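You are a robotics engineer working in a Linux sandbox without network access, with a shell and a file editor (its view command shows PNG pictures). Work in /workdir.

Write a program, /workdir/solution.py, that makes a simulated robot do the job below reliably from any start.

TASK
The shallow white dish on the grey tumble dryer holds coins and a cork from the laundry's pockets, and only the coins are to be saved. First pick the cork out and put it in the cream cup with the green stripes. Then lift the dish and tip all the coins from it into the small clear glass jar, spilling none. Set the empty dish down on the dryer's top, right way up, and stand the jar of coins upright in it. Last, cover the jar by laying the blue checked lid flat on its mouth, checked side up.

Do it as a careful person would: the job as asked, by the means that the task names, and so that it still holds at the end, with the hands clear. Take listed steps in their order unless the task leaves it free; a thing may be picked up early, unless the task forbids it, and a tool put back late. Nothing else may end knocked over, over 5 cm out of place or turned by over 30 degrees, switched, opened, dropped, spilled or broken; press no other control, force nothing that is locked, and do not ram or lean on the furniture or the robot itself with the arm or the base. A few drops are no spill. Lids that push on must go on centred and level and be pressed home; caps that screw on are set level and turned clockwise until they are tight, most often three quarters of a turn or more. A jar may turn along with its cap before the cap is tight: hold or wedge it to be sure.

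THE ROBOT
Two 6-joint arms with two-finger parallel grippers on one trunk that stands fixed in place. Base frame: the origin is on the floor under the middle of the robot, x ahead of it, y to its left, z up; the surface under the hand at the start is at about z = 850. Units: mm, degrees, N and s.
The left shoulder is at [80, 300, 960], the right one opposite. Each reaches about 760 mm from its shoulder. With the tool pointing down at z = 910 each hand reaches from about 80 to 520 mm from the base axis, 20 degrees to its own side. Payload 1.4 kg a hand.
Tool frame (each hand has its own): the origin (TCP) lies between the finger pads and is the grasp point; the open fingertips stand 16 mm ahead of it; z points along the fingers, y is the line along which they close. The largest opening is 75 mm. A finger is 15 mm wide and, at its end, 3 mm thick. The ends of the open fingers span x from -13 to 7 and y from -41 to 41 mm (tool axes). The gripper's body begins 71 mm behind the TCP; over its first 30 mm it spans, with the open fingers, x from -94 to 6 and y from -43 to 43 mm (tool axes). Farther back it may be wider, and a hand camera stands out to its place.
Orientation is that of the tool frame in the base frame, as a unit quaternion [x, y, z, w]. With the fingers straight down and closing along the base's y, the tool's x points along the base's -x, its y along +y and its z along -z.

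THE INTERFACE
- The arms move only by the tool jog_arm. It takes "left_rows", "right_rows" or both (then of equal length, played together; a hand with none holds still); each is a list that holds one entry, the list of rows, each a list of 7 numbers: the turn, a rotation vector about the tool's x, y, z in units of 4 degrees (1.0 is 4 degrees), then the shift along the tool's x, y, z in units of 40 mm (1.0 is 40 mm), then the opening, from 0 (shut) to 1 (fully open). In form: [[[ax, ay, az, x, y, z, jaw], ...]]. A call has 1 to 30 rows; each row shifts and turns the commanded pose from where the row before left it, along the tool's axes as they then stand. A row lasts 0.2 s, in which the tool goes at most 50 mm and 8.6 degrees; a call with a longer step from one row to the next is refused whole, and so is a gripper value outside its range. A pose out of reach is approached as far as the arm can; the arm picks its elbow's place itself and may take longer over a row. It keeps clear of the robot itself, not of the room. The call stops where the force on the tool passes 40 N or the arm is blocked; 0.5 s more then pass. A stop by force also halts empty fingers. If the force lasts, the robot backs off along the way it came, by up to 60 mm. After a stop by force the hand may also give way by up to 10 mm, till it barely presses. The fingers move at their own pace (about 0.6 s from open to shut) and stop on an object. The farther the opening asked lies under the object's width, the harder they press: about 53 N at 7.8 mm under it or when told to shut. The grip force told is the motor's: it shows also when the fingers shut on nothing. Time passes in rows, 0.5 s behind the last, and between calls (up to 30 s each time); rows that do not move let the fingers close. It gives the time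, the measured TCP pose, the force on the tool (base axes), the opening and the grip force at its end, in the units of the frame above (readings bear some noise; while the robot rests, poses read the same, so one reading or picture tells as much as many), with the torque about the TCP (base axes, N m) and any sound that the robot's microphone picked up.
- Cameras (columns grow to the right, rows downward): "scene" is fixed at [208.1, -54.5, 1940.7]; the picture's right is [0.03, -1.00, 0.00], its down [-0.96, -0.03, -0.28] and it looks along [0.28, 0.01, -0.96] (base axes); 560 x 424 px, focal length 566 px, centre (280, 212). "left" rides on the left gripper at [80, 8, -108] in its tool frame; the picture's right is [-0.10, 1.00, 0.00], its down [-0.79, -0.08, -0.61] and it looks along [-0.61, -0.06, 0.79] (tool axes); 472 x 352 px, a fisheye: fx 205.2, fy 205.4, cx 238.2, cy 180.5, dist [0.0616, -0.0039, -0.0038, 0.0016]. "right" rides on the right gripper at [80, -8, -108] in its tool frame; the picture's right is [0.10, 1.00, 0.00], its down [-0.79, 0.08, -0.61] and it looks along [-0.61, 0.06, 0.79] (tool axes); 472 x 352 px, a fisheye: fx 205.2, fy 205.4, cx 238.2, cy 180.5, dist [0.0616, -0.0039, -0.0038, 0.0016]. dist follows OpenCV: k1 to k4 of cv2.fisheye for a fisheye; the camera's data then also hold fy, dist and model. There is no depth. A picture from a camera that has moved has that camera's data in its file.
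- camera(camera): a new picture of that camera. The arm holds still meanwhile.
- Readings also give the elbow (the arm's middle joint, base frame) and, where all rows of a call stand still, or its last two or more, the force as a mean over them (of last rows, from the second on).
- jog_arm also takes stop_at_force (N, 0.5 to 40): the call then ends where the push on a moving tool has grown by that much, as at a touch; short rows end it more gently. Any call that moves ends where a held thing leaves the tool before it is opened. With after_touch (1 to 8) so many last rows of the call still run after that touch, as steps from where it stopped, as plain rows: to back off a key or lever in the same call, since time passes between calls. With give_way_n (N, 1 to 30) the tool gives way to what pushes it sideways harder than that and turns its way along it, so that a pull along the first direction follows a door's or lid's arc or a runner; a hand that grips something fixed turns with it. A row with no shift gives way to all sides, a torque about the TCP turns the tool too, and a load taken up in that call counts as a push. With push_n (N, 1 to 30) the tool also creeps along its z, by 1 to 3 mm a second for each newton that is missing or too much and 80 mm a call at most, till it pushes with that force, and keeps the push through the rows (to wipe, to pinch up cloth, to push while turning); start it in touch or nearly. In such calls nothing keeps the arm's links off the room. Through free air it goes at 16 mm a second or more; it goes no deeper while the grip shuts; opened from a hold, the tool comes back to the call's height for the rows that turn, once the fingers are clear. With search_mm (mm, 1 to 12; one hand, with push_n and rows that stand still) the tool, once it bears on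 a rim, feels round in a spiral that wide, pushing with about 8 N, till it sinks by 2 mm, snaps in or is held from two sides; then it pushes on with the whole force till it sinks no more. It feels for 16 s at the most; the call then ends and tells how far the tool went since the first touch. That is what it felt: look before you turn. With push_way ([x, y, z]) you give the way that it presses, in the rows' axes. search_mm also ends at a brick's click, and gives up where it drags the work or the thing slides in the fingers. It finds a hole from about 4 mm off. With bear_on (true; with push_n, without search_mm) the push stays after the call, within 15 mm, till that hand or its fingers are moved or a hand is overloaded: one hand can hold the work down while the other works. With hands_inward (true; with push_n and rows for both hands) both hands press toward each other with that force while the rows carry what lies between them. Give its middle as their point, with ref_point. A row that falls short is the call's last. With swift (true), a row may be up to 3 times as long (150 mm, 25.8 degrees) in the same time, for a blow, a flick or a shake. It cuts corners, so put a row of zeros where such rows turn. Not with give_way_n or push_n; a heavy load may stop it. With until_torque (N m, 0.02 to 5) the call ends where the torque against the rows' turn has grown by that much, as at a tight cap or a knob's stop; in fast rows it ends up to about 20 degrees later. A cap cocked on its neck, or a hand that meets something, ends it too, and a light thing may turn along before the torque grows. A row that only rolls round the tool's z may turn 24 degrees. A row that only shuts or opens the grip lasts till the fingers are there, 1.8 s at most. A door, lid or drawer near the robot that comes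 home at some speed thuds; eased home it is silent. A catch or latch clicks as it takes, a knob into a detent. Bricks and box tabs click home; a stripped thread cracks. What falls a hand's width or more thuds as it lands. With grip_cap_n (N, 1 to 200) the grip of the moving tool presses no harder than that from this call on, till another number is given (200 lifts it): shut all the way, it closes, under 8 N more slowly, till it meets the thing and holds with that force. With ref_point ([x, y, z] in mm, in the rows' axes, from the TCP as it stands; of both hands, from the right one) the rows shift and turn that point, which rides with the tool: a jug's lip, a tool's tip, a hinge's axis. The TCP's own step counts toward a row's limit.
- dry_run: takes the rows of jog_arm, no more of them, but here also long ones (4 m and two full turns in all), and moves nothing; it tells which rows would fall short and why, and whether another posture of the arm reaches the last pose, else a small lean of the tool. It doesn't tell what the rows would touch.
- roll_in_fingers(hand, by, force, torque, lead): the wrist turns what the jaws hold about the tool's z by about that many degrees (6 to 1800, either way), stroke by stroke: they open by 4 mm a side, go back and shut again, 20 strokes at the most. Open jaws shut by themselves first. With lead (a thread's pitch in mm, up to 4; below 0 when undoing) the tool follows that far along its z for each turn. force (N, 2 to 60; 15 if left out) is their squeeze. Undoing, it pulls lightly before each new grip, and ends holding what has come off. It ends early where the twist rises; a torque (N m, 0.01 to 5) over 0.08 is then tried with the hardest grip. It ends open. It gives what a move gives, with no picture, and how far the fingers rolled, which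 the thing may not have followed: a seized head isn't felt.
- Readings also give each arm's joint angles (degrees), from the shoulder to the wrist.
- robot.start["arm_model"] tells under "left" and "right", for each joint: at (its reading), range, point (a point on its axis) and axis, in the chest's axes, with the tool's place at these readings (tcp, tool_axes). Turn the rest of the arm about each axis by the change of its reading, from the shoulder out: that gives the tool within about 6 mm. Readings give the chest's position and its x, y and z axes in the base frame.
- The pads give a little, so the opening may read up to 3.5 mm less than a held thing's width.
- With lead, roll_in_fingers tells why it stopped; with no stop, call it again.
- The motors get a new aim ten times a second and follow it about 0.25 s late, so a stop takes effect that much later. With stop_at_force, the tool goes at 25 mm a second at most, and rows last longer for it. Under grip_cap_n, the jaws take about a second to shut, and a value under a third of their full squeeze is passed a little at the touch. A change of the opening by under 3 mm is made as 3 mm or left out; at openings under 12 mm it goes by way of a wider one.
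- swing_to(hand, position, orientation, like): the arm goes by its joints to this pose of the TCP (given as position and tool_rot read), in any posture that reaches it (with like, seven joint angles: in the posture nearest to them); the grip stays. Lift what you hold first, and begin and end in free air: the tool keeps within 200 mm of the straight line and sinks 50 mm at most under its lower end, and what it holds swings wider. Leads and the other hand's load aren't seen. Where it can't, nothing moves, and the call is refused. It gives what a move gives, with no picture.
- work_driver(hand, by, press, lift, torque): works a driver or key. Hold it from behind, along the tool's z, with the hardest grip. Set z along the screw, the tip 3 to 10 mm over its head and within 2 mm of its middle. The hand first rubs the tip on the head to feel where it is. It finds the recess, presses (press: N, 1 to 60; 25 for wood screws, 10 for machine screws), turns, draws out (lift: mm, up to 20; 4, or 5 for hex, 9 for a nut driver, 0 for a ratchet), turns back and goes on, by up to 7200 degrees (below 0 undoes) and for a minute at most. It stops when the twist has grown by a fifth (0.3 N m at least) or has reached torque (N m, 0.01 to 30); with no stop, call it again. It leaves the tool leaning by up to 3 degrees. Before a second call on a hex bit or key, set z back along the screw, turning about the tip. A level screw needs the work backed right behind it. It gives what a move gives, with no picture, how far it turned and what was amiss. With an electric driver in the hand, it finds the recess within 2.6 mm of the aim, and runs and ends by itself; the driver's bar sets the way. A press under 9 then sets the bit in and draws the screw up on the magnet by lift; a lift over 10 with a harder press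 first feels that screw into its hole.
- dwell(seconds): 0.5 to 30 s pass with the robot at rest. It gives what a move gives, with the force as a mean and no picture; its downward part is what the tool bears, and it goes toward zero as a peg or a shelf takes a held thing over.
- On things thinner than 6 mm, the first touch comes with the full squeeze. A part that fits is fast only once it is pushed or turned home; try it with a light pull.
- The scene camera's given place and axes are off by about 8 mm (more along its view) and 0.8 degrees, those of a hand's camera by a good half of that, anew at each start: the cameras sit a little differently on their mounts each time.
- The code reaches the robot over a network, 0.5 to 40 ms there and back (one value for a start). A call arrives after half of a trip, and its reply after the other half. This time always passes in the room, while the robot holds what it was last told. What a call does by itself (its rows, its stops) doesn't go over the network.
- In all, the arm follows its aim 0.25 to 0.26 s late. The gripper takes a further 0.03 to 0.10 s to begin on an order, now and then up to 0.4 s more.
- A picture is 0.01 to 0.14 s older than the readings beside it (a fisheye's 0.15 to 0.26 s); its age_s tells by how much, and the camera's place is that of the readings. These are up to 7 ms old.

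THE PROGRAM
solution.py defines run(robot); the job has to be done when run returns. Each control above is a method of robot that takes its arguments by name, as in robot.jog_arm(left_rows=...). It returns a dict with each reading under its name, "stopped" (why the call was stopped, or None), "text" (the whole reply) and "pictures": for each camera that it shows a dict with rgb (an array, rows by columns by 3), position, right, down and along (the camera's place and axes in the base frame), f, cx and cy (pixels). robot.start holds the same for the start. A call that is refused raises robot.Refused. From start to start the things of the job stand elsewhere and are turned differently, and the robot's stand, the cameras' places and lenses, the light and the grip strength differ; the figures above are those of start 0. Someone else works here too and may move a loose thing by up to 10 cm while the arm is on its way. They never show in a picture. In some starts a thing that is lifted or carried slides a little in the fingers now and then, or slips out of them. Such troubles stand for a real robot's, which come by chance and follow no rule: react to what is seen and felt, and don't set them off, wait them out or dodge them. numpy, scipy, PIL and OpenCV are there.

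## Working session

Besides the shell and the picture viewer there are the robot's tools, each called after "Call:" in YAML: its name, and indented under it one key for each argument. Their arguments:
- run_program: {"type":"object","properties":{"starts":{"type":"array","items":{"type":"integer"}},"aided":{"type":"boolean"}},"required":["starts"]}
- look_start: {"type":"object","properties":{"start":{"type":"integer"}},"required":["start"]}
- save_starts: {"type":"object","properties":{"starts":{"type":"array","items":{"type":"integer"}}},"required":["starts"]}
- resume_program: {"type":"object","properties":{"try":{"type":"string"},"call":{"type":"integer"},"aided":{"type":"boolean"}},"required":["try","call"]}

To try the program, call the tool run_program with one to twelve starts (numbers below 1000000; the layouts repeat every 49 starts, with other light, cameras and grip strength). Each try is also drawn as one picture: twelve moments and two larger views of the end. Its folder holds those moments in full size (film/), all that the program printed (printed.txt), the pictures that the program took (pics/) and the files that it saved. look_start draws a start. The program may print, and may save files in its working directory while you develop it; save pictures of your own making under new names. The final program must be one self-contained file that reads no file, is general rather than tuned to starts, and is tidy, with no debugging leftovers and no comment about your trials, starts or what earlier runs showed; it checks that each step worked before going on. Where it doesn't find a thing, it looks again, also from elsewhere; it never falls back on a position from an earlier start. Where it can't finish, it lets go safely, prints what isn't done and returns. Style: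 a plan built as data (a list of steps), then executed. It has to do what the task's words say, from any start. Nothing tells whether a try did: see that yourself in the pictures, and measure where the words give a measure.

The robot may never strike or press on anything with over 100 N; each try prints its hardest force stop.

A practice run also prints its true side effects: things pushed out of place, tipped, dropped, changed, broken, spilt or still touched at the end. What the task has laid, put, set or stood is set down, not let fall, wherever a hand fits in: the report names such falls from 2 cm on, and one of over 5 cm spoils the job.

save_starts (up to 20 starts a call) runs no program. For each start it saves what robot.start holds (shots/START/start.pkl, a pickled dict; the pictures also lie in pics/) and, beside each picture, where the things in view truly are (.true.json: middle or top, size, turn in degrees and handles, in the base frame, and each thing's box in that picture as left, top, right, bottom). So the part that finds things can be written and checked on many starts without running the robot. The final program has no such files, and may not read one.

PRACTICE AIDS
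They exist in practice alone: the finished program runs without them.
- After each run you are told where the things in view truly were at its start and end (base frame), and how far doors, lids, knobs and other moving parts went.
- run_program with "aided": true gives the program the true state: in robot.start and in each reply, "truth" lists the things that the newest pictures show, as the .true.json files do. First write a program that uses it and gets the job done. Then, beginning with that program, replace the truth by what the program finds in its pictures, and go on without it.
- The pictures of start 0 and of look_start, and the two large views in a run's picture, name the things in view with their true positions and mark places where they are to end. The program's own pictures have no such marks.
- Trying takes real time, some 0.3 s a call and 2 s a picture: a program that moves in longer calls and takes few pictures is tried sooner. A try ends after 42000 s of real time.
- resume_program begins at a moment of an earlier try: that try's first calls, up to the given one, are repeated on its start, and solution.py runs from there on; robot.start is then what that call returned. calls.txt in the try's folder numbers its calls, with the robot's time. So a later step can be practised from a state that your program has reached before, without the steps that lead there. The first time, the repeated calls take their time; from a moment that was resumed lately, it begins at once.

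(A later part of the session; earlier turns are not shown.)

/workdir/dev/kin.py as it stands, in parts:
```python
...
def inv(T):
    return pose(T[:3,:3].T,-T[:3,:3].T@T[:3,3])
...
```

View /tmp/m.png

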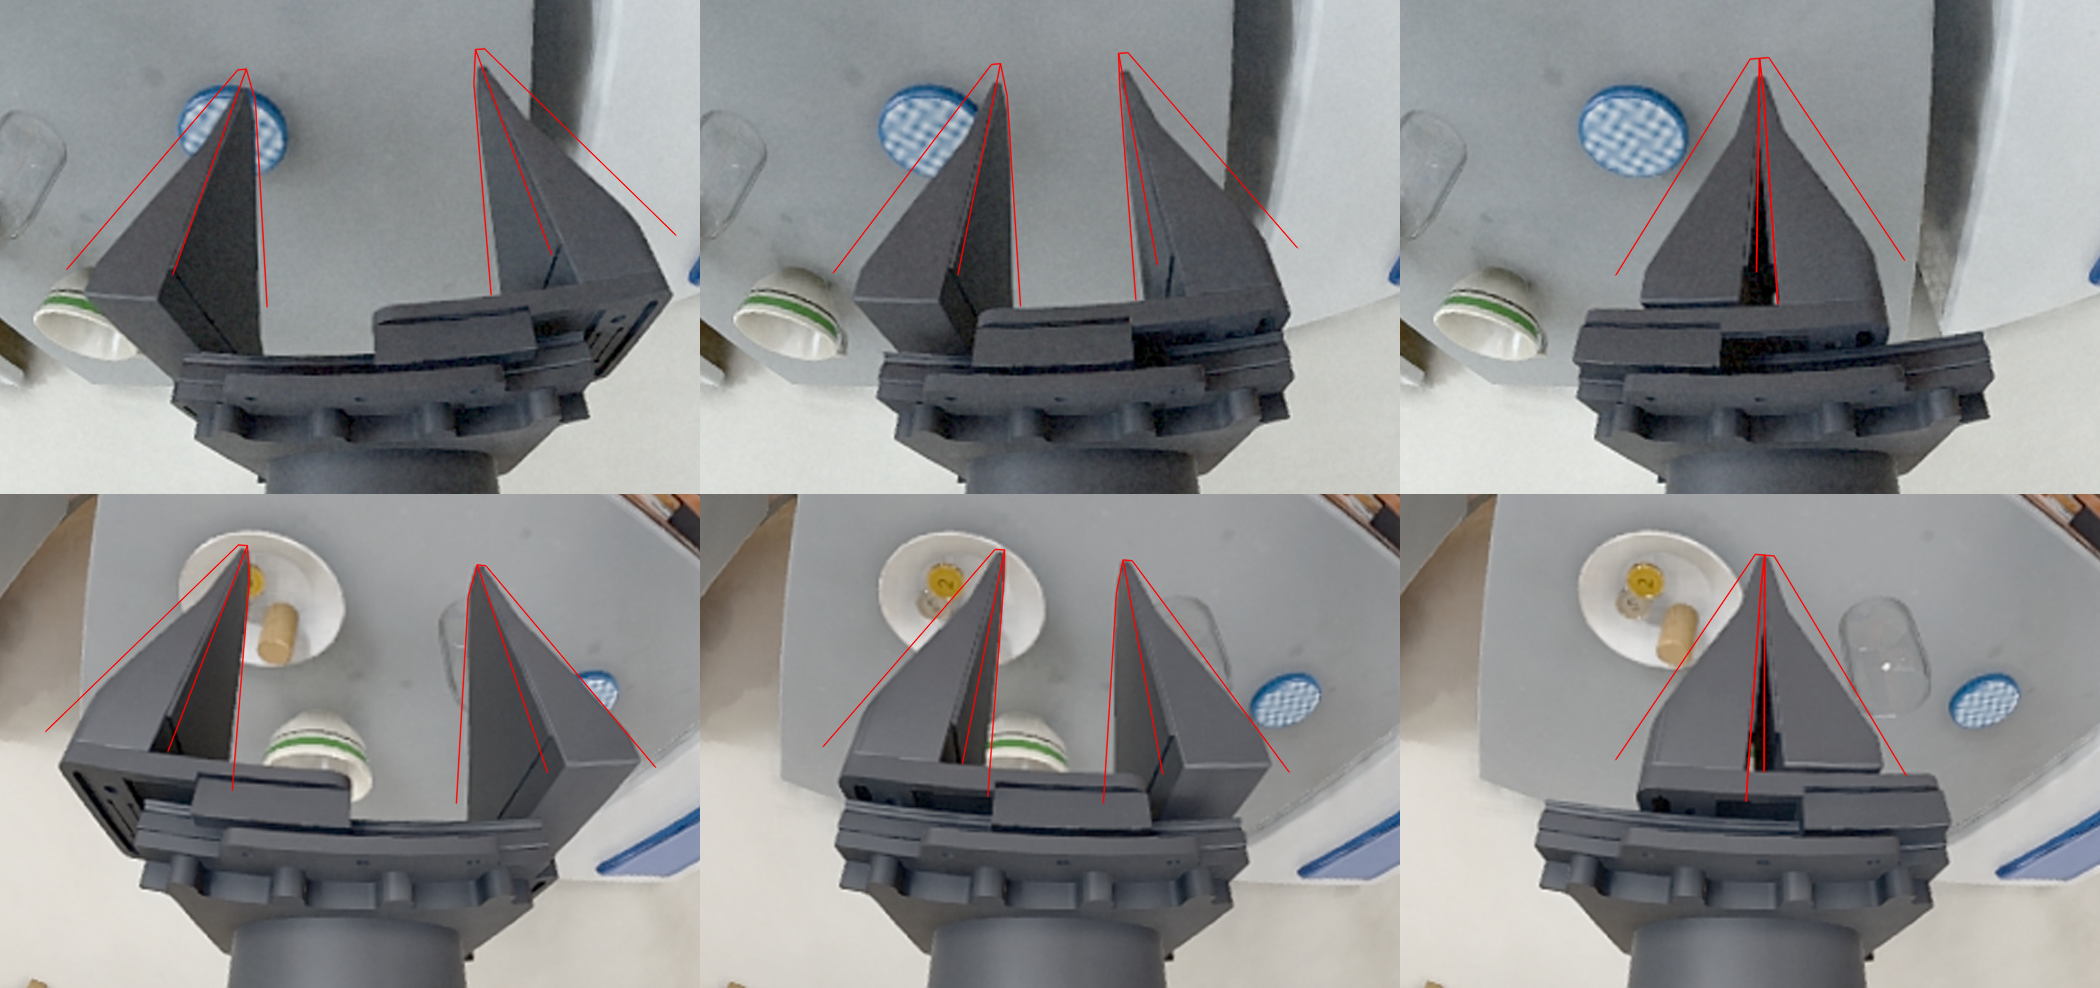

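```bash
cd /workdir; cat > dev/p1_geom.py <<'E'
import itertools
import time
from collections import namedtuple

import cv2
import numpy as np
from scipy import ndimage
from scipy.spatial.transform import Rotation

TOP = 850.0
HANDS = ('left', 'right')
OPEN = 75.0
UP = np.array([0.0, 0.0, 1.0])


# ---------------------------------------------------------------- poses

def turn(vector):
    """Rotation matrix of a rotation vector in degrees."""
    return cv2.Rodrigues(np.radians(np.asarray(vector, float)))[0]


def turn_vector(matrix):
    return Rotation.from_matrix(matrix).as_rotvec(degrees=True)


def pose(axes=np.eye(3), at=(0, 0, 0)):
    result = np.eye(4)
    result[:3, :3], result[:3, 3] = axes, at
    return result


def inverse(frame):
    return pose(frame[:3, :3].T, -frame[:3, :3].T @ frame[:3, 3])


def apply(frame, points):
    return np.asarray(points, float) @ frame[:3, :3].T + frame[:3, 3]


def shifted(frame, by):
    return pose(frame[:3, :3], frame[:3, 3] + by)


def unit(vectors):
    vectors = np.asarray(vectors, float)
    return vectors / (np.linalg.norm(vectors, axis=-1, keepdims=True) + 1e-12)


def level(yaw):
    """The level unit vector with this heading."""
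    return np.array([np.cos(np.radians(yaw)), np.sin(np.radians(yaw)), 0.0])


def heading(vector):
    return np.degrees(np.arctan2(vector[1], vector[0]))


def lean(frame):
    """Angle between a frame's z axis and the vertical."""
    return np.degrees(np.arccos(np.clip(frame[2, 2], -1, 1)))


def aim(yaw, pitch, roll=0.0):
    """Tool axes with the fingers pitched below the level; at no roll the camera hangs beneath."""
    return turn([0, 0, yaw]) @ turn([0, 90 + pitch, 0]) @ turn([0, 0, roll])


def gap(a, b):
    """Distance and angle between two poses."""
    cosine = (np.sum(a[:3, :3] * b[:3, :3]) - 1) / 2
    return np.linalg.norm(a[:3, 3] - b[:3, 3]), np.degrees(np.arccos(np.clip(cosine, -1, 1)))


def between(a, b, mm, degrees):
    """Evenly spaced poses after a up to b, no step longer than told."""
    distance, angle = gap(a, b)
    count = int(max(1, np.ceil(distance / mm), np.ceil(angle / degrees)))
    spin, shift = turn_vector(a[:3, :3].T @ b[:3, :3]), b[:3, 3] - a[:3, 3]
    return [pose(a[:3, :3] @ turn(spin * k / count), a[:3, 3] + shift * k / count)
            for k in range(1, count + 1)]


def circle(radius, z, count=48):
    angle = np.arange(count) * 2 * np.pi / count
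    return np.c_[radius * np.cos(angle), radius * np.sin(angle), np.full(count, float(z))]
E
cat > dev/p2_view.py <<'E'


# ---------------------------------------------------------------- pictures

TINTS = {'light': (0.3, 0.45, 0.25), 'dark': (-0.3, -0.45, -0.25), 'glass': (-0.3, -0.45, -0.25),
         'blue': (-1.2, 0.0, 0.8), 'brown': (0.8, 0.0, -1.0), 'cream': (2.0, 0.0, -1.8),
         'green': (-1.0, 1.0, -0.5)}


class View:
    """One picture, white-balanced, with its lens."""

    def __init__(self, frame, picture):
        self.frame = frame
        self.focal = np.array([picture['f'], picture.get('fy', picture['f'])])
        self.centre = np.array([picture['cx'], picture['cy']]) - 0.5
        self.bend = picture['dist'] if picture.get('model') == 'fisheye' else None
        rgb = np.asarray(picture['rgb'], np.float32)
        rows, columns = np.indices(rgb.shape[:2])
        self.clear = np.zeros(rgb.shape[:2], bool)
        self.clear[3:-3, 3:-3] = True
        if self.bend is not None:
            self.clear &= np.hypot(columns - self.centre[0], rows - self.centre[1]) < 1.13 * self.focal[0]
        grey = self.clear & (rgb.min(2) > 60) & (rgb.min(2) > 0.7 * rgb.max(2)) & (rgb.max(2) < 175)
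        self.rgb = rgb / np.median(rgb[grey if grey.sum() > 500 else self.clear], axis=0).clip(20)
        self.tints = {}

    def project(self, points):
        """Pixels of points given in the camera's frame."""
        across, depth = points[..., :2], points[..., 2:]
        if self.bend is None:
            return self.centre + self.focal * across / np.maximum(depth, 1.0)
        radius = np.linalg.norm(across, axis=-1, keepdims=True) + 1e-9
        angle = np.minimum(np.arctan2(radius, depth), 1.7)
        bent = angle * np.polyval([*self.bend[::-1], 1.0], angle ** 2)
        return self.centre + self.focal * across * bent / radius

    def tint(self, name):
        if name not in self.tints:
            self.tints[name] = cv2.GaussianBlur(self.rgb @ np.float32(TINTS[name]), (0, 0), 0.7)
        return self.tints[name]

    def response(self, tint, pixels, inward):
        """How much more of a tint there is inside these edge points than outside."""
        image, along = self.tint(tint), inward[..., ::-1] * [1.3, -1.3]

        def strip(offset):
            middle = pixels + offset * inward
            return sum(sample(image, middle + k * along) for k in (-1, 0, 1)) / 3

        return strip(1.0) - strip(-1.0)


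def sample(image, pixels):
    """Bilinear values of an image at an array of pixels, 0 outside."""
    flat = np.float32(pixels).reshape(len(pixels), -1, 2)
    values = cv2.remap(np.float32(image), flat, None, cv2.INTER_LINEAR)
    return values.reshape(pixels.shape[:-1] + image.shape[2:])
E
cat > dev/fing.py <<'E'
exec(open('/workdir/dev/p1_geom.py').read()+open('/workdir/dev/p2_view.py').read())
import pickle
from scipy.optimize import least_squares
D=[];M={'left':[],'right':[]}
for s in range(30):
    d=pickle.load(open(f'shots/{s}/start.pkl','rb'))
    for h in HANDS:
        p=d['pictures'][h]
        Tt=pose(Rotation.from_quat(d[h+'_tool_rot']).as_matrix(),d[h+'_position'])
        Tc=pose(np.array([p['right'],p['down'],p['along']]).T,p['position'])
        D.append((s,h,View(h,p),inverse(Tt)@Tc,p));M[h].append(inverse(Tt)@Tc)
for h in HANDS: print(np.mean(M[h],0).round(4)[:3],np.std(M[h],0).round(3)[:3,3])
ZO=np.array([14,2,-10,-20,-32,-44.]);YO=np.array([2,4,6,9.5,14,18.])+37.5
ZI=np.array([[-8,13],[-28,-8],[-48,-28.]]);YI=np.array([37.7,38,38.5])
def model(par):
    P=[];Q=[];S=[]
    for s in(-1,1):
        for K,sg in ((np.c_[np.full(6,7),s*par[:6],ZO],-s),(np.c_[ZI[:,0],s*par[6:],ZI[:,1]],s)):
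            for a,b in zip(K,K[1:]):
                n=4 if len(K)==6 else 7
                for t in (np.arange(n)+.5)/n: P.append(a+(b-a)*t);Q.append(unit(b-a));S.append([0,sg,0])
    return np.array(P),np.array(Q),np.array(S,float)
def mv(T,x): return T@pose(turn(x[:3]),x[3:])
par=np.r_[YO,YI];X=np.zeros((60,6))
for it in range(6):
    P,Q,S=model(par);obs=[]
    for k,(s,h,v,T,p) in enumerate(D):
        Ti=inverse(mv(T,X[k]));u=v.project(apply(Ti,P));t=unit(v.project(apply(Ti,P+Q))-u);n=t[:,::-1]*[1,-1]
        n*=np.sign(np.sum(n*(v.project(apply(Ti,P+S))-u),1))[:,None]
        if it==0:
            g=np.mgrid[-20:21,-20:21].reshape(2,-1).T
            r=np.tanh(v.response('dark',u[:,None]+g,n[:,None])/.15).mean(0);u=u+g[r.argmax()]
        o=np.arange(-3,3.01,.1);r=v.response('dark',u[:,None]+o[:,None]*n[:,None],n[:,None])
        r=ndimage.gaussian_filter1d(r,4,axis=1)
        b=r.argmax(1);w=(r.max(1)>.1)&(b>0)&(b<len(o)-1);z=u+o[b][:,None]*n
        f=lambda x:np.r_[np.sum((v.project(apply(inverse(mv(T,x)),P))-z)*n,1)[w]/.7,x[:3]/.35,x[3:]/4]
        X[k]=least_squares(f,X[k],loss='soft_l1').x;obs.append((z,n,w))
    X-=X.mean(0)
    def g(par):
        P=model(par)[0]
        return np.concatenate([np.sum((v.project(apply(inverse(mv(T,X[k])),P))-obs[k][0])*obs[k][1],1)[obs[k][2]] for k,(s,h,v,T,p) in enumerate(D)])
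    r=least_squares(g,par,loss='soft_l1',f_scale=.5);par=r.x
    print(it,(par-37.5).round(2),np.median(abs(r.fun)).round(3),X.std(0).round(2),abs(X).max(0).round(1),min(o[2].mean() for o in obs))
print(X[0::2].mean(0).round(2),X[1::2].mean(0).round(2),X[8:10].round(1))
E
python3 dev/fing.py
```

```text
[[-9.70000e-02 -7.87500e-01 -6.08700e-01  7.97190e+01]
 [ 9.95300e-01 -7.66000e-02 -5.96000e-02  7.98590e+00]
 [ 2.00000e-04 -6.11600e-01  7.91200e-01 -1.08845e+02]] [0.496 0.405 0.189]
[[ 9.800000e-02 -7.872000e-01 -6.088000e-01  7.995700e+01]
 [ 9.952000e-01  7.750000e-02  5.990000e-02 -7.753600e+00]
 [ 0.000000e+00 -6.118000e-01  7.910000e-01 -1.081159e+02]] [0.734 0.624 0.407]
0 [ 2.32  4.81  6.74  9.78 15.24 19.28  0.73  1.58  3.45] 1.374 [0.57 0.18 0.31 2.47 2.83 3.58] [ 1.4  0.5  1.4  6.1  6.3 10.2] 0.47058823529411764
1 [ 2.28  4.83  6.69  9.93 15.51 19.02  0.99  1.98  3.95] 1.011 [0.23 0.19 0.24 2.58 3.15 4.43] [ 0.7  0.5  0.7  7.2  9.6 13. ] 0.5
2 [ 2.38  4.64  6.73  9.98 15.4  19.51  1.    2.15  4.08] 0.996 [0.21 0.2  0.24 2.58 3.24 4.68] [ 0.8  0.6  0.7  7.2 10.2 13.5] 0.5441176470588235
3 [ 2.42  4.44  6.81  9.97 15.38 19.8   0.89  2.12  4.05] 1.033 [0.25 0.22 0.26 2.57 3.3  4.78] [ 0.9  0.7  0.7  7.1 10.5 13.8] 0.5588235294117647
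4 [ 2.38  4.44  6.88  9.99 15.35 19.97  0.88  2.08  4.  ] 1.021 [0.25 0.21 0.24 2.6  3.29 4.84] [ 1.   0.6  0.7  7.2 10.7 13.8] 0.5588235294117647
5 [ 2.36  4.52  6.89 10.   15.31 20.04  0.89  2.03  3.94] 1.017 [0.28 0.23 0.24 2.6  3.32 4.88] [ 1.1  0.6  0.7  7.3 10.7 13.8] 0.5588235294117647
[ 0.03  0.09 -0.05 -0.03 -0.32  0.29] [-0.03 -0.09  0.05  0.03  0.32 -0.29] [[-0.2  0.3  0.   0.  -4.6 -1.1]
 [ 0.  -0.1  0.1  1.   1.2 -3.9]]
```

```bash
cd /workdir; cat >> dev/fing.py <<'E'
ims=[]
P=model(par)[0]
for k in range(8):
    s,h,v,T,p=D[k];im=cv2.resize(np.uint8(255*(p['rgb']/255)**.7),None,fx=3,fy=3,interpolation=cv2.INTER_CUBIC)
    for u in v.project(apply(inverse(mv(T,X[k])),P)): cv2.circle(im,np.int32(u*3+1.5),1,(255,0,0),-1)
    for u in obs[k][0][obs[k][2]]: cv2.circle(im,np.int32(u*3+1.5),1,(0,255,0),-1)
    ims.append(im[420:760,300:1120])
cv2.imwrite('/tmp/m.png',np.vstack([np.hstack(ims[i:i+2]) for i in (0,2)])[...,::-1])
E
python3 dev/fing.py >/dev/null
```

```text
(no output)
```

View /tmp/m.png

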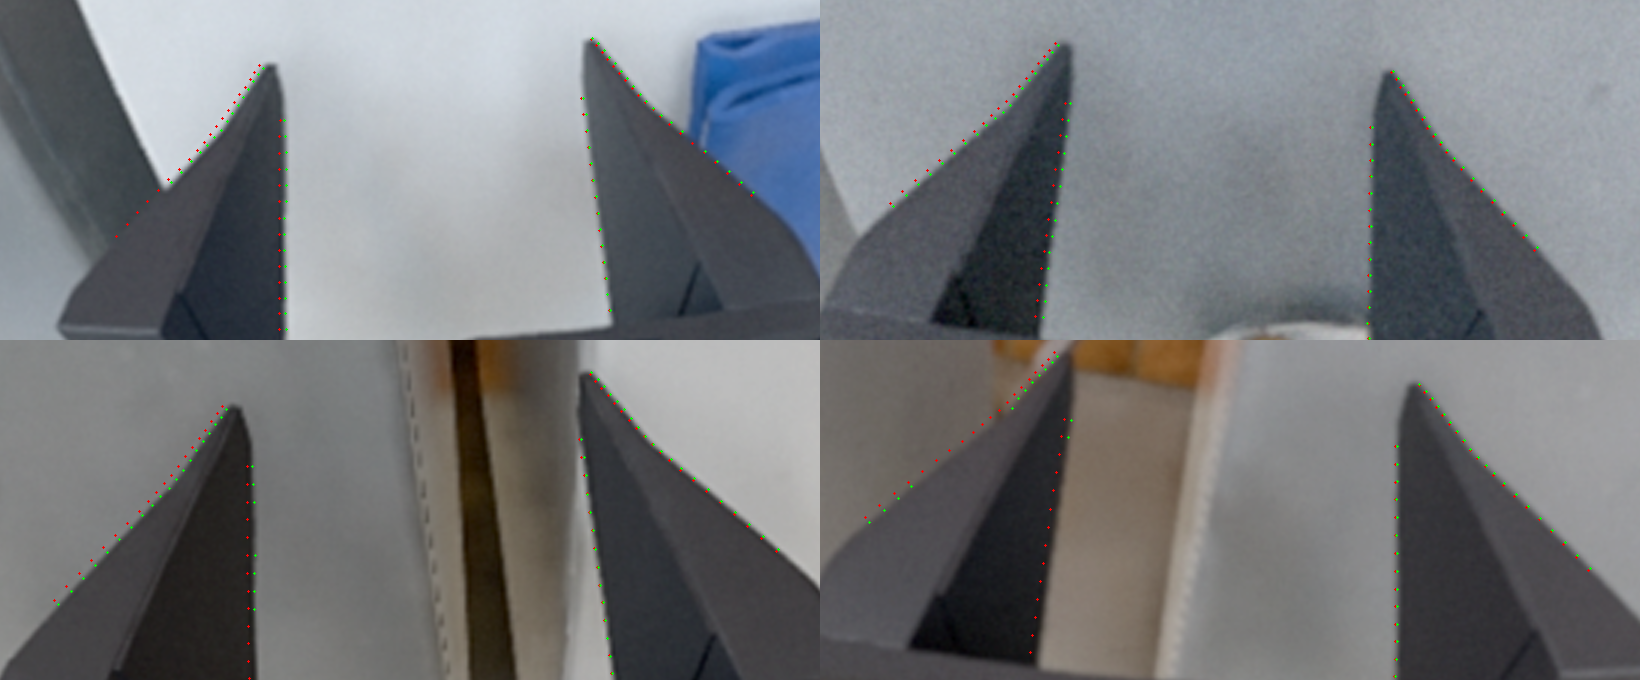

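```bash
cd /workdir; sed -i 's/    X-=X.mean(0)/    X[:,[0,4,5]]-=X.mean(0)[[0,4,5]]*(it<8)/; s/for it in range(6)/for it in range(10)/' dev/fing.py; python3 dev/fing.py | tail -5;  sed -i "s/picture\['cy'\]\]) - 0.5/picture['cy']])/" dev/p2_view.py; python3 dev/fing.py | tail -4
```

```text
7 [ 1.8   4.26  6.14  9.6  14.76 19.71  0.14  1.09  2.9 ] 0.102 [0.17 0.28 0.23 2.48 3.17 4.48] [ 0.7  0.8  0.6  8.   9.9 14. ] 0.5
8 [ 1.82  4.26  6.15  9.6  14.76 19.71  0.14  1.08  2.9 ] 0.102 [0.18 0.28 0.23 2.48 3.17 4.48] [ 0.7  0.8  0.6  8.   9.9 13.9] 0.5
9 [ 1.83  4.27  6.15  9.61 14.76 19.71  0.13  1.07  2.88] 0.102 [0.17 0.28 0.23 2.48 3.17 4.48] [ 0.6  0.8  0.6  8.   9.9 13.9] 0.5
[ 0.07  0.16  0.   -1.21 -0.53  1.48] [-0.   -0.24  0.08 -0.97  0.59 -1.36] [[-0.1  0.3  0.2 -0.9 -4.6  0. ]
 [-0.  -0.1  0.3 -0.   0.9 -2.8]]
8 [ 2.16  4.52  6.41  9.96 15.07 20.    0.15  1.11  2.9 ] 0.101 [0.18 0.25 0.23 2.51 3.18 4.49] [ 0.7  0.7  0.6  7.9 10.1 14. ] 0.5
9 [ 2.17  4.52  6.41  9.97 15.07 20.    0.14  1.1   2.9 ] 0.102 [0.18 0.24 0.23 2.51 3.18 4.48] [ 0.7  0.7  0.6  7.9 10.1 13.9] 0.5
[ 0.08  0.19  0.03 -0.94 -0.53  1.5 ] [-0.02 -0.14  0.11 -0.84  0.57 -1.37] [[-0.1  0.3  0.2 -0.6 -4.7  0. ]
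 [-0.  -0.   0.3  0.1  0.9 -2.8]]
```

```bash
cd /workdir; sed -i "s/picture\['cy'\]\])$/picture['cy']]) - 0.5/" dev/p2_view.py; cat > dev/p3_shapes.py <<'E'


# ---------------------------------------------------------------- shapes

# Each thing is a solid of revolution: (radius, height) from its foot to its top.
PROFILE = {
    'dish': np.array([(36.0, 0.0), (55.0, 23.5)]),
    'cup': np.array([(24.0, 0.0), (37.0, 15.0), (44.0, 35.0), (47.0, 58.0)]),
    'lid': np.array([(31.5, 0.0), (31.5, 8.0), (29.5, 10.0)]),
    'cork': np.array([(11.5, 0.0), (11.5, 39.5)]),
    'jar': np.array([(23.0, 0.5), (26.0, 6.0), (26.0, 54.0), (24.0, 68.0)]),
}
RADIUS = {name: profile[:, 0].max() for name, profile in PROFILE.items()}
HEIGHT = {name: profile[-1, 1] for name, profile in PROFILE.items()}
CUP_STRIPE = np.array([(45.0, 42.0), (46.0, 51.0)])

# Points on an edge, its direction there, the way to its inner side, and that side's tint.
Edges = namedtuple('Edges', 'points along inward tint')


def join(*parts):
    return Edges(*(np.concatenate(field) for field in zip(*parts)))


def pick(edges, keep):
    return Edges(*(field[keep] for field in edges))


def ring(radius, z, tint, count=48, inward=None):
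    points, outward = circle(radius, z, count), circle(1, 0, count)
    inward = -outward if inward is None else np.tile(inward, (count, 1))
    return Edges(points, np.cross(UP, outward), inward, np.full(count, tint))


def outline(name, eye, tint, count=56):
    """The silhouette of a thing seen from a point in its own frame."""
    points = np.vstack([circle(radius, z) for radius, z in PROFILE[name]])
    middle = points.mean(0)
    sight = unit(middle - eye)
    across = np.linalg.svd(sight[None])[2][1:]
    flat = (points - eye) @ across.T / np.maximum((points - eye) @ sight, 1.0)[:, None]
    loop = cv2.convexHull(np.float32(flat * 1000), returnPoints=False)[:, 0]
    loop = np.r_[loop, loop[0]]
    run = np.r_[0, np.cumsum(np.linalg.norm(np.diff(flat[loop], axis=0), axis=1))]
    marks = (np.arange(count) + 0.5) * run[-1] / count
    found = np.stack([np.interp(marks, run, axis) for axis in points[loop].T], 1)
    along = unit(np.diff(points[loop], axis=0))[np.searchsorted(run, marks) - 1]
    return Edges(found, along, unit(middle - found), np.full(count, tint))


def finger_edges(opening):
    """The outlines of both fingers as their own hand's camera sees them, in the tool frame."""
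    back = np.array([(7, 1.8, 14), (7, 4.3, 2), (7, 6.2, -10), (7, 9.6, -20), (7, 14.8, -32), (7, 19.7, -44)])
    pad = np.array([(-8, 0.1, 13), (-28, 1.1, -8), (-48, 2.9, -28)])
    parts = []
    for side, (corners, way, count) in itertools.product((-1, 1), ((back, -1, 4), (pad, 1, 7))):
        corners = (corners + (0, opening / 2, 0)) * (1, side, 1)
        for a, b in zip(corners, corners[1:]):
            share = (np.arange(count)[:, None] + 0.5) / count
            parts.append(Edges(a + share * (b - a), np.tile(unit(b - a), (count, 1)),
                               np.tile([0.0, side * way, 0.0], (count, 1)), np.full(count, 'dark')))
    return join(*parts)


def thing_edges(name, eye):
    """The edges by which a thing is known, as seen from a point in its own frame."""
    if name == 'dish':
        return ring(*PROFILE[name][-1], 'light', 64)
    if name == 'cup':
        stripe = join(ring(*CUP_STRIPE[0], 'green', inward=UP), ring(*CUP_STRIPE[1], 'green', inward=-UP))
        facing = np.sum(unit(stripe.points * (1, 1, 0) - 6 * UP) * unit(eye - stripe.points), axis=1)
        return join(ring(*PROFILE[name][-1], 'light'), pick(stripe, facing > 0.3))
    if name == 'jar':
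        edges = outline(name, eye, 'glass', 72)
        return edges
    return outline(name, eye, 'blue' if name == 'lid' else 'brown')


def hides(name, points, eye):
    """Which points a thing hides from the eye, all in its frame; vessels are open at the top."""
    march = points[:, None] + unit(eye - points)[:, None] * np.arange(2, 240, 3.0)[:, None]
    radius, z = np.hypot(march[..., 0], march[..., 1]), march[..., 2]
    inside = radius < np.interp(z, PROFILE[name][:, 1] + 0.5, PROFILE[name][:, 0] + 1, left=0, right=0)
    inside &= np.arange(2, 240, 3.0) < np.linalg.norm(eye - points, axis=1)[:, None]
    if name in ('dish', 'cup'):
        return (inside[:, :-1] & ~inside[:, 1:] & (z[:, 1:] < HEIGHT[name] + 1)).any(1) | (
            inside.any(1) & ~inside[:, 0])
    return inside.any(1)


def gripper_blocks(opening):
    """Convex blocks that enclose the gripper, as corner points in the tool frame."""
    sections = [(17, -7, 2.5), (-12, -32, 7), (-42, -66, 20), (-72, -100, 26)]
    blocks = [np.array(list(itertools.product((-96, 6), (-46, 46), (-58, -100))), float),
              np.vstack([circle(32, z, 10) + (-44, 0, 0) for z in (-100, -135)])]
    for side, pair in itertools.product((-1, 1), zip(sections, sections[1:])):
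        blocks.append(np.array([(x, side * (opening / 2 + y), z)
                                for z, far, thick in pair for x in (far, 7) for y in (0, thick)]))
    return blocks
E
cat > dev/p4_world.py <<'E'


# ---------------------------------------------------------------- where everything is

def spread(degrees, mm):
    """Covariance of a pose: three turns, then three shifts."""
    return np.diag(np.r_[np.radians(np.broadcast_to(degrees, 3)), np.broadcast_to(mm, 3)] ** 2)


def standing(mm):
    return spread(0.05, (mm, mm, 0.1))


HAND_SPREAD = spread(3.0, 4.5)
CONTRAST = {'light': 0.08, 'dark': 0.08, 'glass': 0.02, 'blue': 0.08, 'brown': 0.08, 'green': 0.05}

# Edge points of one shape (in its frame) and where one view shows them.
Sighting = namedtuple('Sighting', 'view name points pixels normals weights')


class World:
    """Poses of the cameras, hands and things with their joint uncertainty, corrected by pictures.

    A pose is relative to its parent: a hand for that hand's camera or load, else the base.
    """

    FRAMES = ['scene', *HANDS, 'left eye', 'right eye', *PROFILE]

    def __init__(self):
        self.local, self.parent = {}, {}
        self.opening = dict.fromkeys(HANDS, OPEN)
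        self.doubt = np.eye(6 * len(self.FRAMES))

    def __getitem__(self, name):
        return self[self.parent[name]] @ self.local[name] if self.parent[name] else self.local[name]

    def __contains__(self, name):
        return name in self.local

    def copy(self):
        twin = World()
        twin.adopt(self)
        return twin

    def adopt(self, other):
        self.local, self.parent = dict(other.local), dict(other.parent)
        self.opening, self.doubt = dict(other.opening), other.doubt.copy()

    def block(self, name):
        return slice(6 * self.FRAMES.index(name), 6 * self.FRAMES.index(name) + 6)

    def at(self, name):
        return self[name][:3, 3]

    def put(self, name, frame, doubt, parent=None):
        self.local[name], self.parent[name] = frame, parent
        self.fade(name, 0.0, doubt)

    def fade(self, name, kept, doubt):
        """Keep only a share of what is known about a pose and make up the rest from a prior."""
        block = self.block(name)
        self.doubt[block] *= kept
        self.doubt[:, block] *= kept
        self.doubt[block, block] += (1 - kept ** 2) * doubt

    def loosen(self, name, doubt):
        self.doubt[self.block(name), self.block(name)] += doubt

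    def pixels(self, view, name, points):
        return view.project(apply(inverse(self[view.frame]) @ self[name], points))

    def slopes(self, view, name, points):
        """How the pixels of a shape's points move with every pose: (points, 2, unknowns)."""
        placed, camera = apply(self[name], points), inverse(self[view.frame])
        seen = apply(camera, placed)
        per_mm = np.stack([view.project(seen + 0.01 * axis) - view.project(seen)
                           for axis in camera[:3, :3].T], 2) * 100
        result = np.zeros((len(points), 2, len(self.doubt)))
        for frame, sign in ((name, 1), (view.frame, -1)):
            for link in filter(None, (frame, self.parent[frame])):
                shift = per_mm @ self[link][:3, :3]
                spin = np.cross(apply(inverse(self[link]), placed)[:, None], shift)
                result[:, :, self.block(link)] += sign * np.concatenate([spin, shift], 2)
        return result

    def expected(self, view, name):
        """A shape's unhidden edge points with their pixels and inward normals, and their share."""
        eye = self.at(view.frame)
        if name in HANDS:
            edges = finger_edges(self.opening[name])
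            shown = np.ones(len(edges.points), bool)
        else:
            edges = thing_edges(name, apply(inverse(self[name]), eye))
            shown = sample(view.clear, self.pixels(view, name, edges.points)) > 0.99
            for other in ('dish', 'cup', 'lid', 'cork'):
                if other != name and other in self:
                    into = inverse(self[other])
                    shown &= ~hides(other, apply(into @ self[name], edges.points), apply(into, eye))
        edges = pick(edges, shown)
        pixels = self.pixels(view, name, edges.points)
        normals = unit(self.pixels(view, name, edges.points + 0.1 * edges.along) - pixels)[:, ::-1] * (1, -1)
        inward = self.pixels(view, name, edges.points + 0.1 * edges.inward) - pixels
        normals *= np.sign(np.sum(normals * inward, axis=1))[:, None]
        return edges, pixels, normals, shown.mean()

    @staticmethod
    def strength(view, edges, pixels, normals):
        """Edge response at trial pixels (points, trials, 2), in units of a clear edge."""
        result = np.zeros(pixels.shape[:2])
        for tint in set(edges.tint):
            rows = edges.tint == tint
            result[rows] = view.response(tint, pixels[rows], normals[rows, None]) / CONTRAST[tint]
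        return result

    def trace(self, view, name, edges, pixels, normals, reach):
        """Find each edge point in the picture along its normal."""
        steps = np.arange(-reach - 1, reach + 1.01, 0.25)
        strength = self.strength(view, edges, pixels[:, None] + steps[:, None] * normals[:, None], normals)
        strength = ndimage.gaussian_filter1d(strength, 1.5, axis=1, mode='nearest')
        before, peak, after = strength[:, :-2], strength[:, 1:-1], strength[:, 2:]
        merit = np.where((peak > before) & (peak >= after), peak, 0) * np.exp(-0.5 * (steps[1:-1] / reach) ** 2)
        best = np.arange(len(pixels)), merit.argmax(1)
        curve = np.minimum(before + after - 2 * peak, -1e-9)[best]
        offset = steps[1:-1][best[1]] + 0.25 * np.clip((before - after)[best] / (2 * curve), -1, 1)
        weights = np.where(merit[best] > 0, np.clip(1.5 * peak[best] - 0.5, 0, 1), 0)
        return Sighting(view, name, edges.points, pixels + offset[:, None] * normals, normals, weights)

    def spot(self, view, name):
        """Search for a shape wherever its uncertainty allows it to be."""
        edges, pixels, normals, share = self.expected(view, name)
        if share < 0.25:
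            return None
        slope = self.slopes(view, name, edges.points).mean(0)
        doubt = slope @ self.doubt @ slope.T + 1.5 * np.eye(2)
        reach = int(min(4 * np.sqrt(doubt.diagonal().max()), 90))
        step = 2 if reach > 16 else 1
        shifts = np.mgrid[-reach:reach + 1:step, -reach:reach + 1:step].reshape(2, -1).T
        unlikely = np.sum(shifts @ np.linalg.inv(doubt) * shifts, axis=1)
        shifts, unlikely = shifts[unlikely < 16], unlikely[unlikely < 16]
        best, found = -np.inf, None
        for scale in (0.94, 1.0, 1.06) if view.bend is not None and reach > 12 else (1.0,):
            trial = (pixels.mean(0) + (pixels - pixels.mean(0)) * scale)[:, None] + shifts
            score = np.tanh(self.strength(view, edges, trial, normals) / 1.5).mean(0) - 0.008 * unlikely
            if score.max() > best:
                best, found = score.max(), trial[:, score.argmax()]
        return self.trace(view, name, edges, found, normals, 3.0) if best > 0.2 else None

    def misses(self, sighting):
        """How far, in pixels, the found edges lie from the expected ones."""
        expected = self.pixels(sighting.view, sighting.name, sighting.points)
        return np.sum((sighting.pixels - expected) * sighting.normals, axis=1)

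    def support(self, sighting):
        """The share of a shape's unhidden edge that the picture bears out."""
        if len(sighting.points) < 10:
            return 0.0
        return float(np.mean(sighting.weights * (np.abs(self.misses(sighting)) < 1.0)))

    def solve(self, prior, sightings, tolerance):
        """Set all poses to what best fits the prior and the sightings; returns the strain on the prior."""
        firmness = np.linalg.inv(prior.doubt)
        change = np.zeros(len(firmness))
        for name, frame in prior.local.items():
            step = inverse(frame) @ self.local[name]
            change[self.block(name)] = np.r_[np.radians(turn_vector(step[:3, :3])), step[:3, 3]]
        for softness in tolerance:
            normal, pull = firmness.copy(), -firmness @ change
            for seen in sightings:
                rows = np.einsum('pij,pi->pj', self.slopes(seen.view, seen.name, seen.points), seen.normals)
                miss = self.misses(seen)
                weights = seen.weights / (1 + (miss / softness) ** 2) ** 2 * (0.4 if seen.name == 'jar' else 1.0)
                normal += rows.T @ (rows * weights[:, None])
                pull += rows.T @ (weights * miss)
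            change += np.linalg.solve(normal, pull)
            for name, frame in prior.local.items():
                step = change[self.block(name)]
                self.local[name] = frame @ pose(turn(np.degrees(step[:3])), step[3:])
        doubt = np.linalg.inv(normal)
        self.doubt = (doubt + doubt.T) / 2
        return change @ firmness @ change

    def fitted(self, wanted):
        """Fit (view, name) pairs one after another; returns the new world and the accepted sightings."""
        world, sightings, strain = self.copy(), [], 0.0
        for view, name in wanted:
            first = world.spot(view, name)
            if first is None:
                continue
            trial, seen = world.copy(), sightings + [first]
            trial.solve(self, seen, (200, 10, 3))
            for reach in (3.0, 2.0, 1.5):
                seen = [trial.trace(s.view, s.name, *trial.expected(s.view, s.name)[:3], reach) for s in seen]
                new_strain = trial.solve(self, seen, (reach, reach * 0.7))
            if trial.support(seen[-1]) > 0.45 and new_strain < strain + 22:
                world, sightings, strain = trial, seen, new_strain
        return world, sightings
E
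cat > dev/base.py <<'E'
import glob,pickle,json,sys
for f in sorted(glob.glob('/workdir/dev/p[0-9]_*.py')): exec(compile(open(f).read(),f,'exec'))
NAMES={'trinket dish':'dish','yoghurt jar':'jar','spare jam lid':'lid','cork':'cork','rinsed cider cup':'cup'}
def truth(T):
    o={}
    for t in T:
        n=NAMES.get(t['name'])
        if n:
            c=np.array([*t['centre'][:2],t['foot_top_z'][0]])
            if n=='cup': c-=12*level(t['yaw'])
            o[n]=c
    return o
def readpose(r,h): return pose(Rotation.from_quat(r[h+'_tool_rot']).as_matrix(),r[h+'_position'])
def campose(p):
    u,_,v=np.linalg.svd(np.array([p['right'],p['down'],p['along']]).T);return pose(u@v,p['position'])
def show(rgb,view,world,sight,s=2):
    im=cv2.resize(rgb,None,fx=s,fy=s,interpolation=cv2.INTER_CUBIC)
    ok={x.name for x in sight if x.view is view}
    for n in PROFILE:
        if n in world:
            for u in world.expected(view,n)[1]: cv2.circle(im,np.int32(np.clip((u+.5)*s,-999,9999)),1,(0,255,0) if n in ok else (255,0,0),-1)
    return im
def sheet(ims,cols,path='/tmp/m.png'):
    H=max(i.shape[0] for i in ims);W=max(i.shape[1] for i in ims)
    o=np.zeros((H*((len(ims)+cols-1)//cols),W*cols,3),np.uint8)
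    for k,i in enumerate(ims): o[k//cols*H:k//cols*H+i.shape[0],k%cols*W:k%cols*W+i.shape[1]]=i
    cv2.imwrite(path,o[...,::-1])
E
python3 - <<'E'
s=open('/workdir/dev/p2_view.py').read()
s=s.replace("""        return strip(1.0) - strip(-1.0)
""","""        if tint == 'glass':
            return strip(0.0) - np.maximum(strip(-2.5), strip(3.0) - 0.02)
        return strip(1.0) - strip(-1.0)

    def blank(self, corners):
        \"\"\"Mark a convex block, given in the camera's frame, as being in the way.\"\"\"
        cover = np.zeros(self.clear.shape, np.uint8)
        hull = cv2.convexHull(np.int32(np.clip(self.project(corners), -2000, 2000)))
        cv2.polylines(cv2.fillConvexPoly(cover, hull, 1), [hull], True, 1, 5)
        self.clear &= cover == 0
""").replace("""    flat = np.float32(pixels)""","""    if not pixels.size:
        return np.zeros(pixels.shape[:-1] + image.shape[2:])
    flat = np.float32(pixels)""")
open('/workdir/dev/p2_view.py','w').write(s)
E
cat > dev/cal.py <<'E'
exec(open('/workdir/dev/base.py').read())
def mount(h):
    s=1 if h=='left' else -1
    u,_,v=np.linalg.svd([[-s*.0975,-.7873,-.6087],[.9952,-s*.077,-s*.0597],[0,-.6117,.7911]]);return pose(u@v,(80,8*s,-108.4))
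R=[];ims=[]
for run in ('003','004'):
    L=pickle.load(open(f'runs/{run}_start4/log.pkl','rb'))
    W=World()
    for n,c in truth(L[0]['truth']).items(): W.put(n,pose(at=c),standing(.4))
    for h in HANDS:
        W.put(h,readpose(L[0],h),HAND_SPREAD);W.put(h+' eye',mount(h),spread(.35,(3,3.5,5)),h)
        W,S=W.fitted([(View(h+' eye',L[0]['pictures'][h]),h)]);print([W.support(s) for s in S],(inverse(mount(h))@W.local[h+' eye'])[:3,3])
    for i,r in enumerate(L):
        if 'time_s' in r: last=r
        for h,p in r['pictures'].items():
            if h=='scene' or (run=='004' and i in(0,5,7,9,57,59,61,83,85)): continue
            w=W.copy();rp=readpose(last,h);w.put(h,rp,HAND_SPREAD);v=View(h+' eye',p)
            for b in gripper_blocks(last[h+'_grip_width']): v.blank(apply(inverse(w.local[h+' eye']),b))
            t=time.time()
            w,S=w.fitted([(v,n) for n in('dish','lid','cup','cork','jar')])
            sd=np.sqrt(w.doubt.diagonal()[w.block(h)])
            print(run,i,h[0],np.int32(last[h+'_joint angles']),'dp',(w.at(h)-rp[:3,3]).round(1),'rot tool',turn_vector(rp[:3,:3].T@w[h][:3,:3]).round(1),sd[3:].round(1),{s.name:round(w.support(s),2) for s in S},round(time.time()-t,1))
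            R.append((w,S,v,h,p));ims.append(show(p['rgb'],v,w,S,1.4))
sheet([ims[k] for k in (3,6,8,10,12,14,16,17,21)],3)
E
python3 dev/cal.py
```

```text
[1.0] [-0.24730529 -3.81542082 -0.11730083]
[0.9975058520558816] [ 0.19735353  1.10990699 -3.00335729]
003 0 r [ 0 26  0 93 59 89  0] dp [ 1.4 -2.6 -4.8] rot tool [-0.2 -0.4  3.4] [2.6 2.1 2.2] {'lid': 1.0, 'cup': 0.8, 'jar': 0.54} 0.1
003 0 l [ 0 26  0 93 59 90  0] dp [ 3.   1.2 -1.1] rot tool [-3.   1.2  5.1] [2.3 2.3 2.3] {'dish': 0.82, 'lid': 1.0, 'cup': 0.56, 'jar': 0.6} 0.1
003 2 r [ 0 25  0 74 81 89  0] dp [2.7 2.6 0.8] rot tool [0.8 0.7 3.9] [2.5 1.6 3.8] {'dish': 1.0, 'lid': 0.86} 0.1
003 5 r [15 40  0 49 70 89  1] dp [-0.1  1.4  2.6] rot tool [1.5 1.4 3.9] [0.8 0.5 0.9] {'dish': 1.0, 'lid': 0.83, 'cup': 0.52, 'cork': 1.0} 0.1
003 8 r [17 42  0 55 61 90  2] dp [-1.1  0.3  0.8] rot tool [1.3 1.3 3.9] [0.5 0.4 0.8] {'dish': 1.0, 'lid': 0.79, 'cup': 0.49, 'cork': 0.96} 0.1
003 11 r [17 46  0 38 74 90  2] dp [0.5 2.  1.6] rot tool [1.6 1.1 3.9] [0.7 0.5 0.8] {'dish': 1.0, 'lid': 0.82, 'cup': 0.58, 'cork': 1.0} 0.1
003 14 r [33 34  0 62 53 91  3] dp [-1.4  5.3 -1.2] rot tool [1.6 2.  4. ] [0.8 0.7 0.9] {'dish': 0.96, 'lid': 0.87, 'cup': 0.65, 'cork': 1.0} 0.1
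003 17 r [33 34  0 69 47 91  3] dp [-1.4  3.8 -1.5] rot tool [1.7 2.1 4.2] [0.7 0.7 0.8] {'dish': 0.95, 'lid': 0.93, 'cup': 0.64, 'cork': 0.96} 0.1
003 20 r [33 34  0 59 56 91  3] dp [-0.4  4.2 -1.4] rot tool [1.9 1.5 4.1] [0.9 0.8 0.9] {'dish': 1.0, 'lid': 0.84, 'cup': 0.63, 'cork': 0.93} 0.1
003 23 r [21 47  0 50 31 91  1] dp [-4.7  0.3 -2.9] rot tool [-1.4  0.3  1.8] [0.5 0.8 1. ] {'cup': 0.78} 0.0
003 26 r [  7  -2   0 132   1  84  85] dp [-0.9  0.4  3.2] rot tool [ 0.8 -1.1  3.4] [0.8 0.7 1.1] {'dish': 1.0, 'cup': 0.7, 'cork': 0.82} 0.1
003 29 r [  6   1   0 144 -15  83  84] dp [-1.1 -0.6  3. ] rot tool [ 0.7 -0.9  3.7] [0.8 0.4 1.1] {'dish': 0.99, 'cup': 0.66, 'cork': 0.93} 0.1
003 32 r [  6  -7   0 137   0  83  84] dp [-1.4  0.2  3.1] rot tool [ 0.8 -1.2  3.3] [0.9 0.7 1.1] {'dish': 1.0, 'cup': 0.68, 'cork': 0.93} 0.1
[1.0] [-0.24730529 -3.81542082 -0.11730083]
[0.9975058520558816] [ 0.19735353  1.10990699 -3.00335729]
004 3 l [13 35  0 64 80 90 13] dp [ 5.2  3.1 -3.4] rot tool [-3.   0.4  5. ] [1.2 0.7 1.9] {'dish': 1.0, 'lid': 0.78, 'cup': 0.85, 'cork': 0.87, 'jar': 0.61} 0.2
004 11 l [13 35  0 63 80 90 13] dp [ 6.6  3.  -8.8] rot tool [-2.3  0.1  5.1] [1.2 0.7 1.8] {'dish': 0.98, 'lid': 1.0, 'cup': 0.79, 'cork': 0.93} 0.1
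004 19 l [22 25  0 92 26 91  2] dp [ 4.4  1.4 -6.9] rot tool [-2.1  1.1  4.9] [0.5 0.5 0.9] {'dish': 0.9, 'lid': 1.0, 'cork': 0.97} 0.1
004 26 l [22 26  0 97 20 91  2] dp [ 3.9  1.3 -5.4] rot tool [-2.5  1.1  4.9] [0.5 0.5 0.9] {'dish': 0.97, 'lid': 1.0, 'cork': 0.97} 0.1
004 34 l [38 24  0 86 23 90  0] dp [ 3.3  3.2 -5.5] rot tool [-2.9  1.9  4.3] [0.7 1.  1. ] {'dish': 1.0, 'lid': 1.0, 'cup': 0.52, 'cork': 0.9} 0.1
004 42 l [ 37  15   0 111   8  89   0] dp [ 5.7  3.9 -6.4] rot tool [-1.8  1.6  4.9] [0.6 0.8 0.9] {'dish': 0.79, 'lid': 1.0, 'cup': 0.5, 'cork': 0.9} 0.1
004 49 l [ 37  18   0 114   1  89   0] dp [ 4.9  3.5 -5.2] rot tool [-2.2  1.7  4.6] [0.5 0.9 1. ] {'dish': 0.92, 'lid': 0.84, 'cup': 0.72, 'cork': 1.0} 0.1
004 55 r [23 34  0 57 87 89 -2] dp [-0.   4.2  3.9] rot tool [0.6 0.9 5.3] [1.5 2.3 2.2] {'dish': 1.0, 'cork': 0.91, 'jar': 0.68} 0.1
004 63 r [23 34  0 57 87 89 -2] dp [-0.7  3.7  5. ] rot tool [1.4 1.7 4.2] [1.  1.1 1.7] {'dish': 1.0, 'lid': 0.79, 'cork': 1.0, 'jar': 0.71} 0.1
004 71 r [ 16   3   0 136  -7  94   4] dp [-2.2 -0.6 -0.7] rot tool [0.7 0.1 3.9] [1.5 0.8 2.1] {'dish': 0.65, 'lid': 0.59, 'cork': 1.0} 0.1
004 81 l [ 18  12   0  71  54  71 -18] dp [ 0.5  4.  -4.7] rot tool [-2.6  2.4  3.6] [1.5 1.3 1.7] {'dish': 1.0, 'lid': 0.88, 'cup': 0.72, 'cork': 0.85, 'jar': 0.5} 0.2
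```

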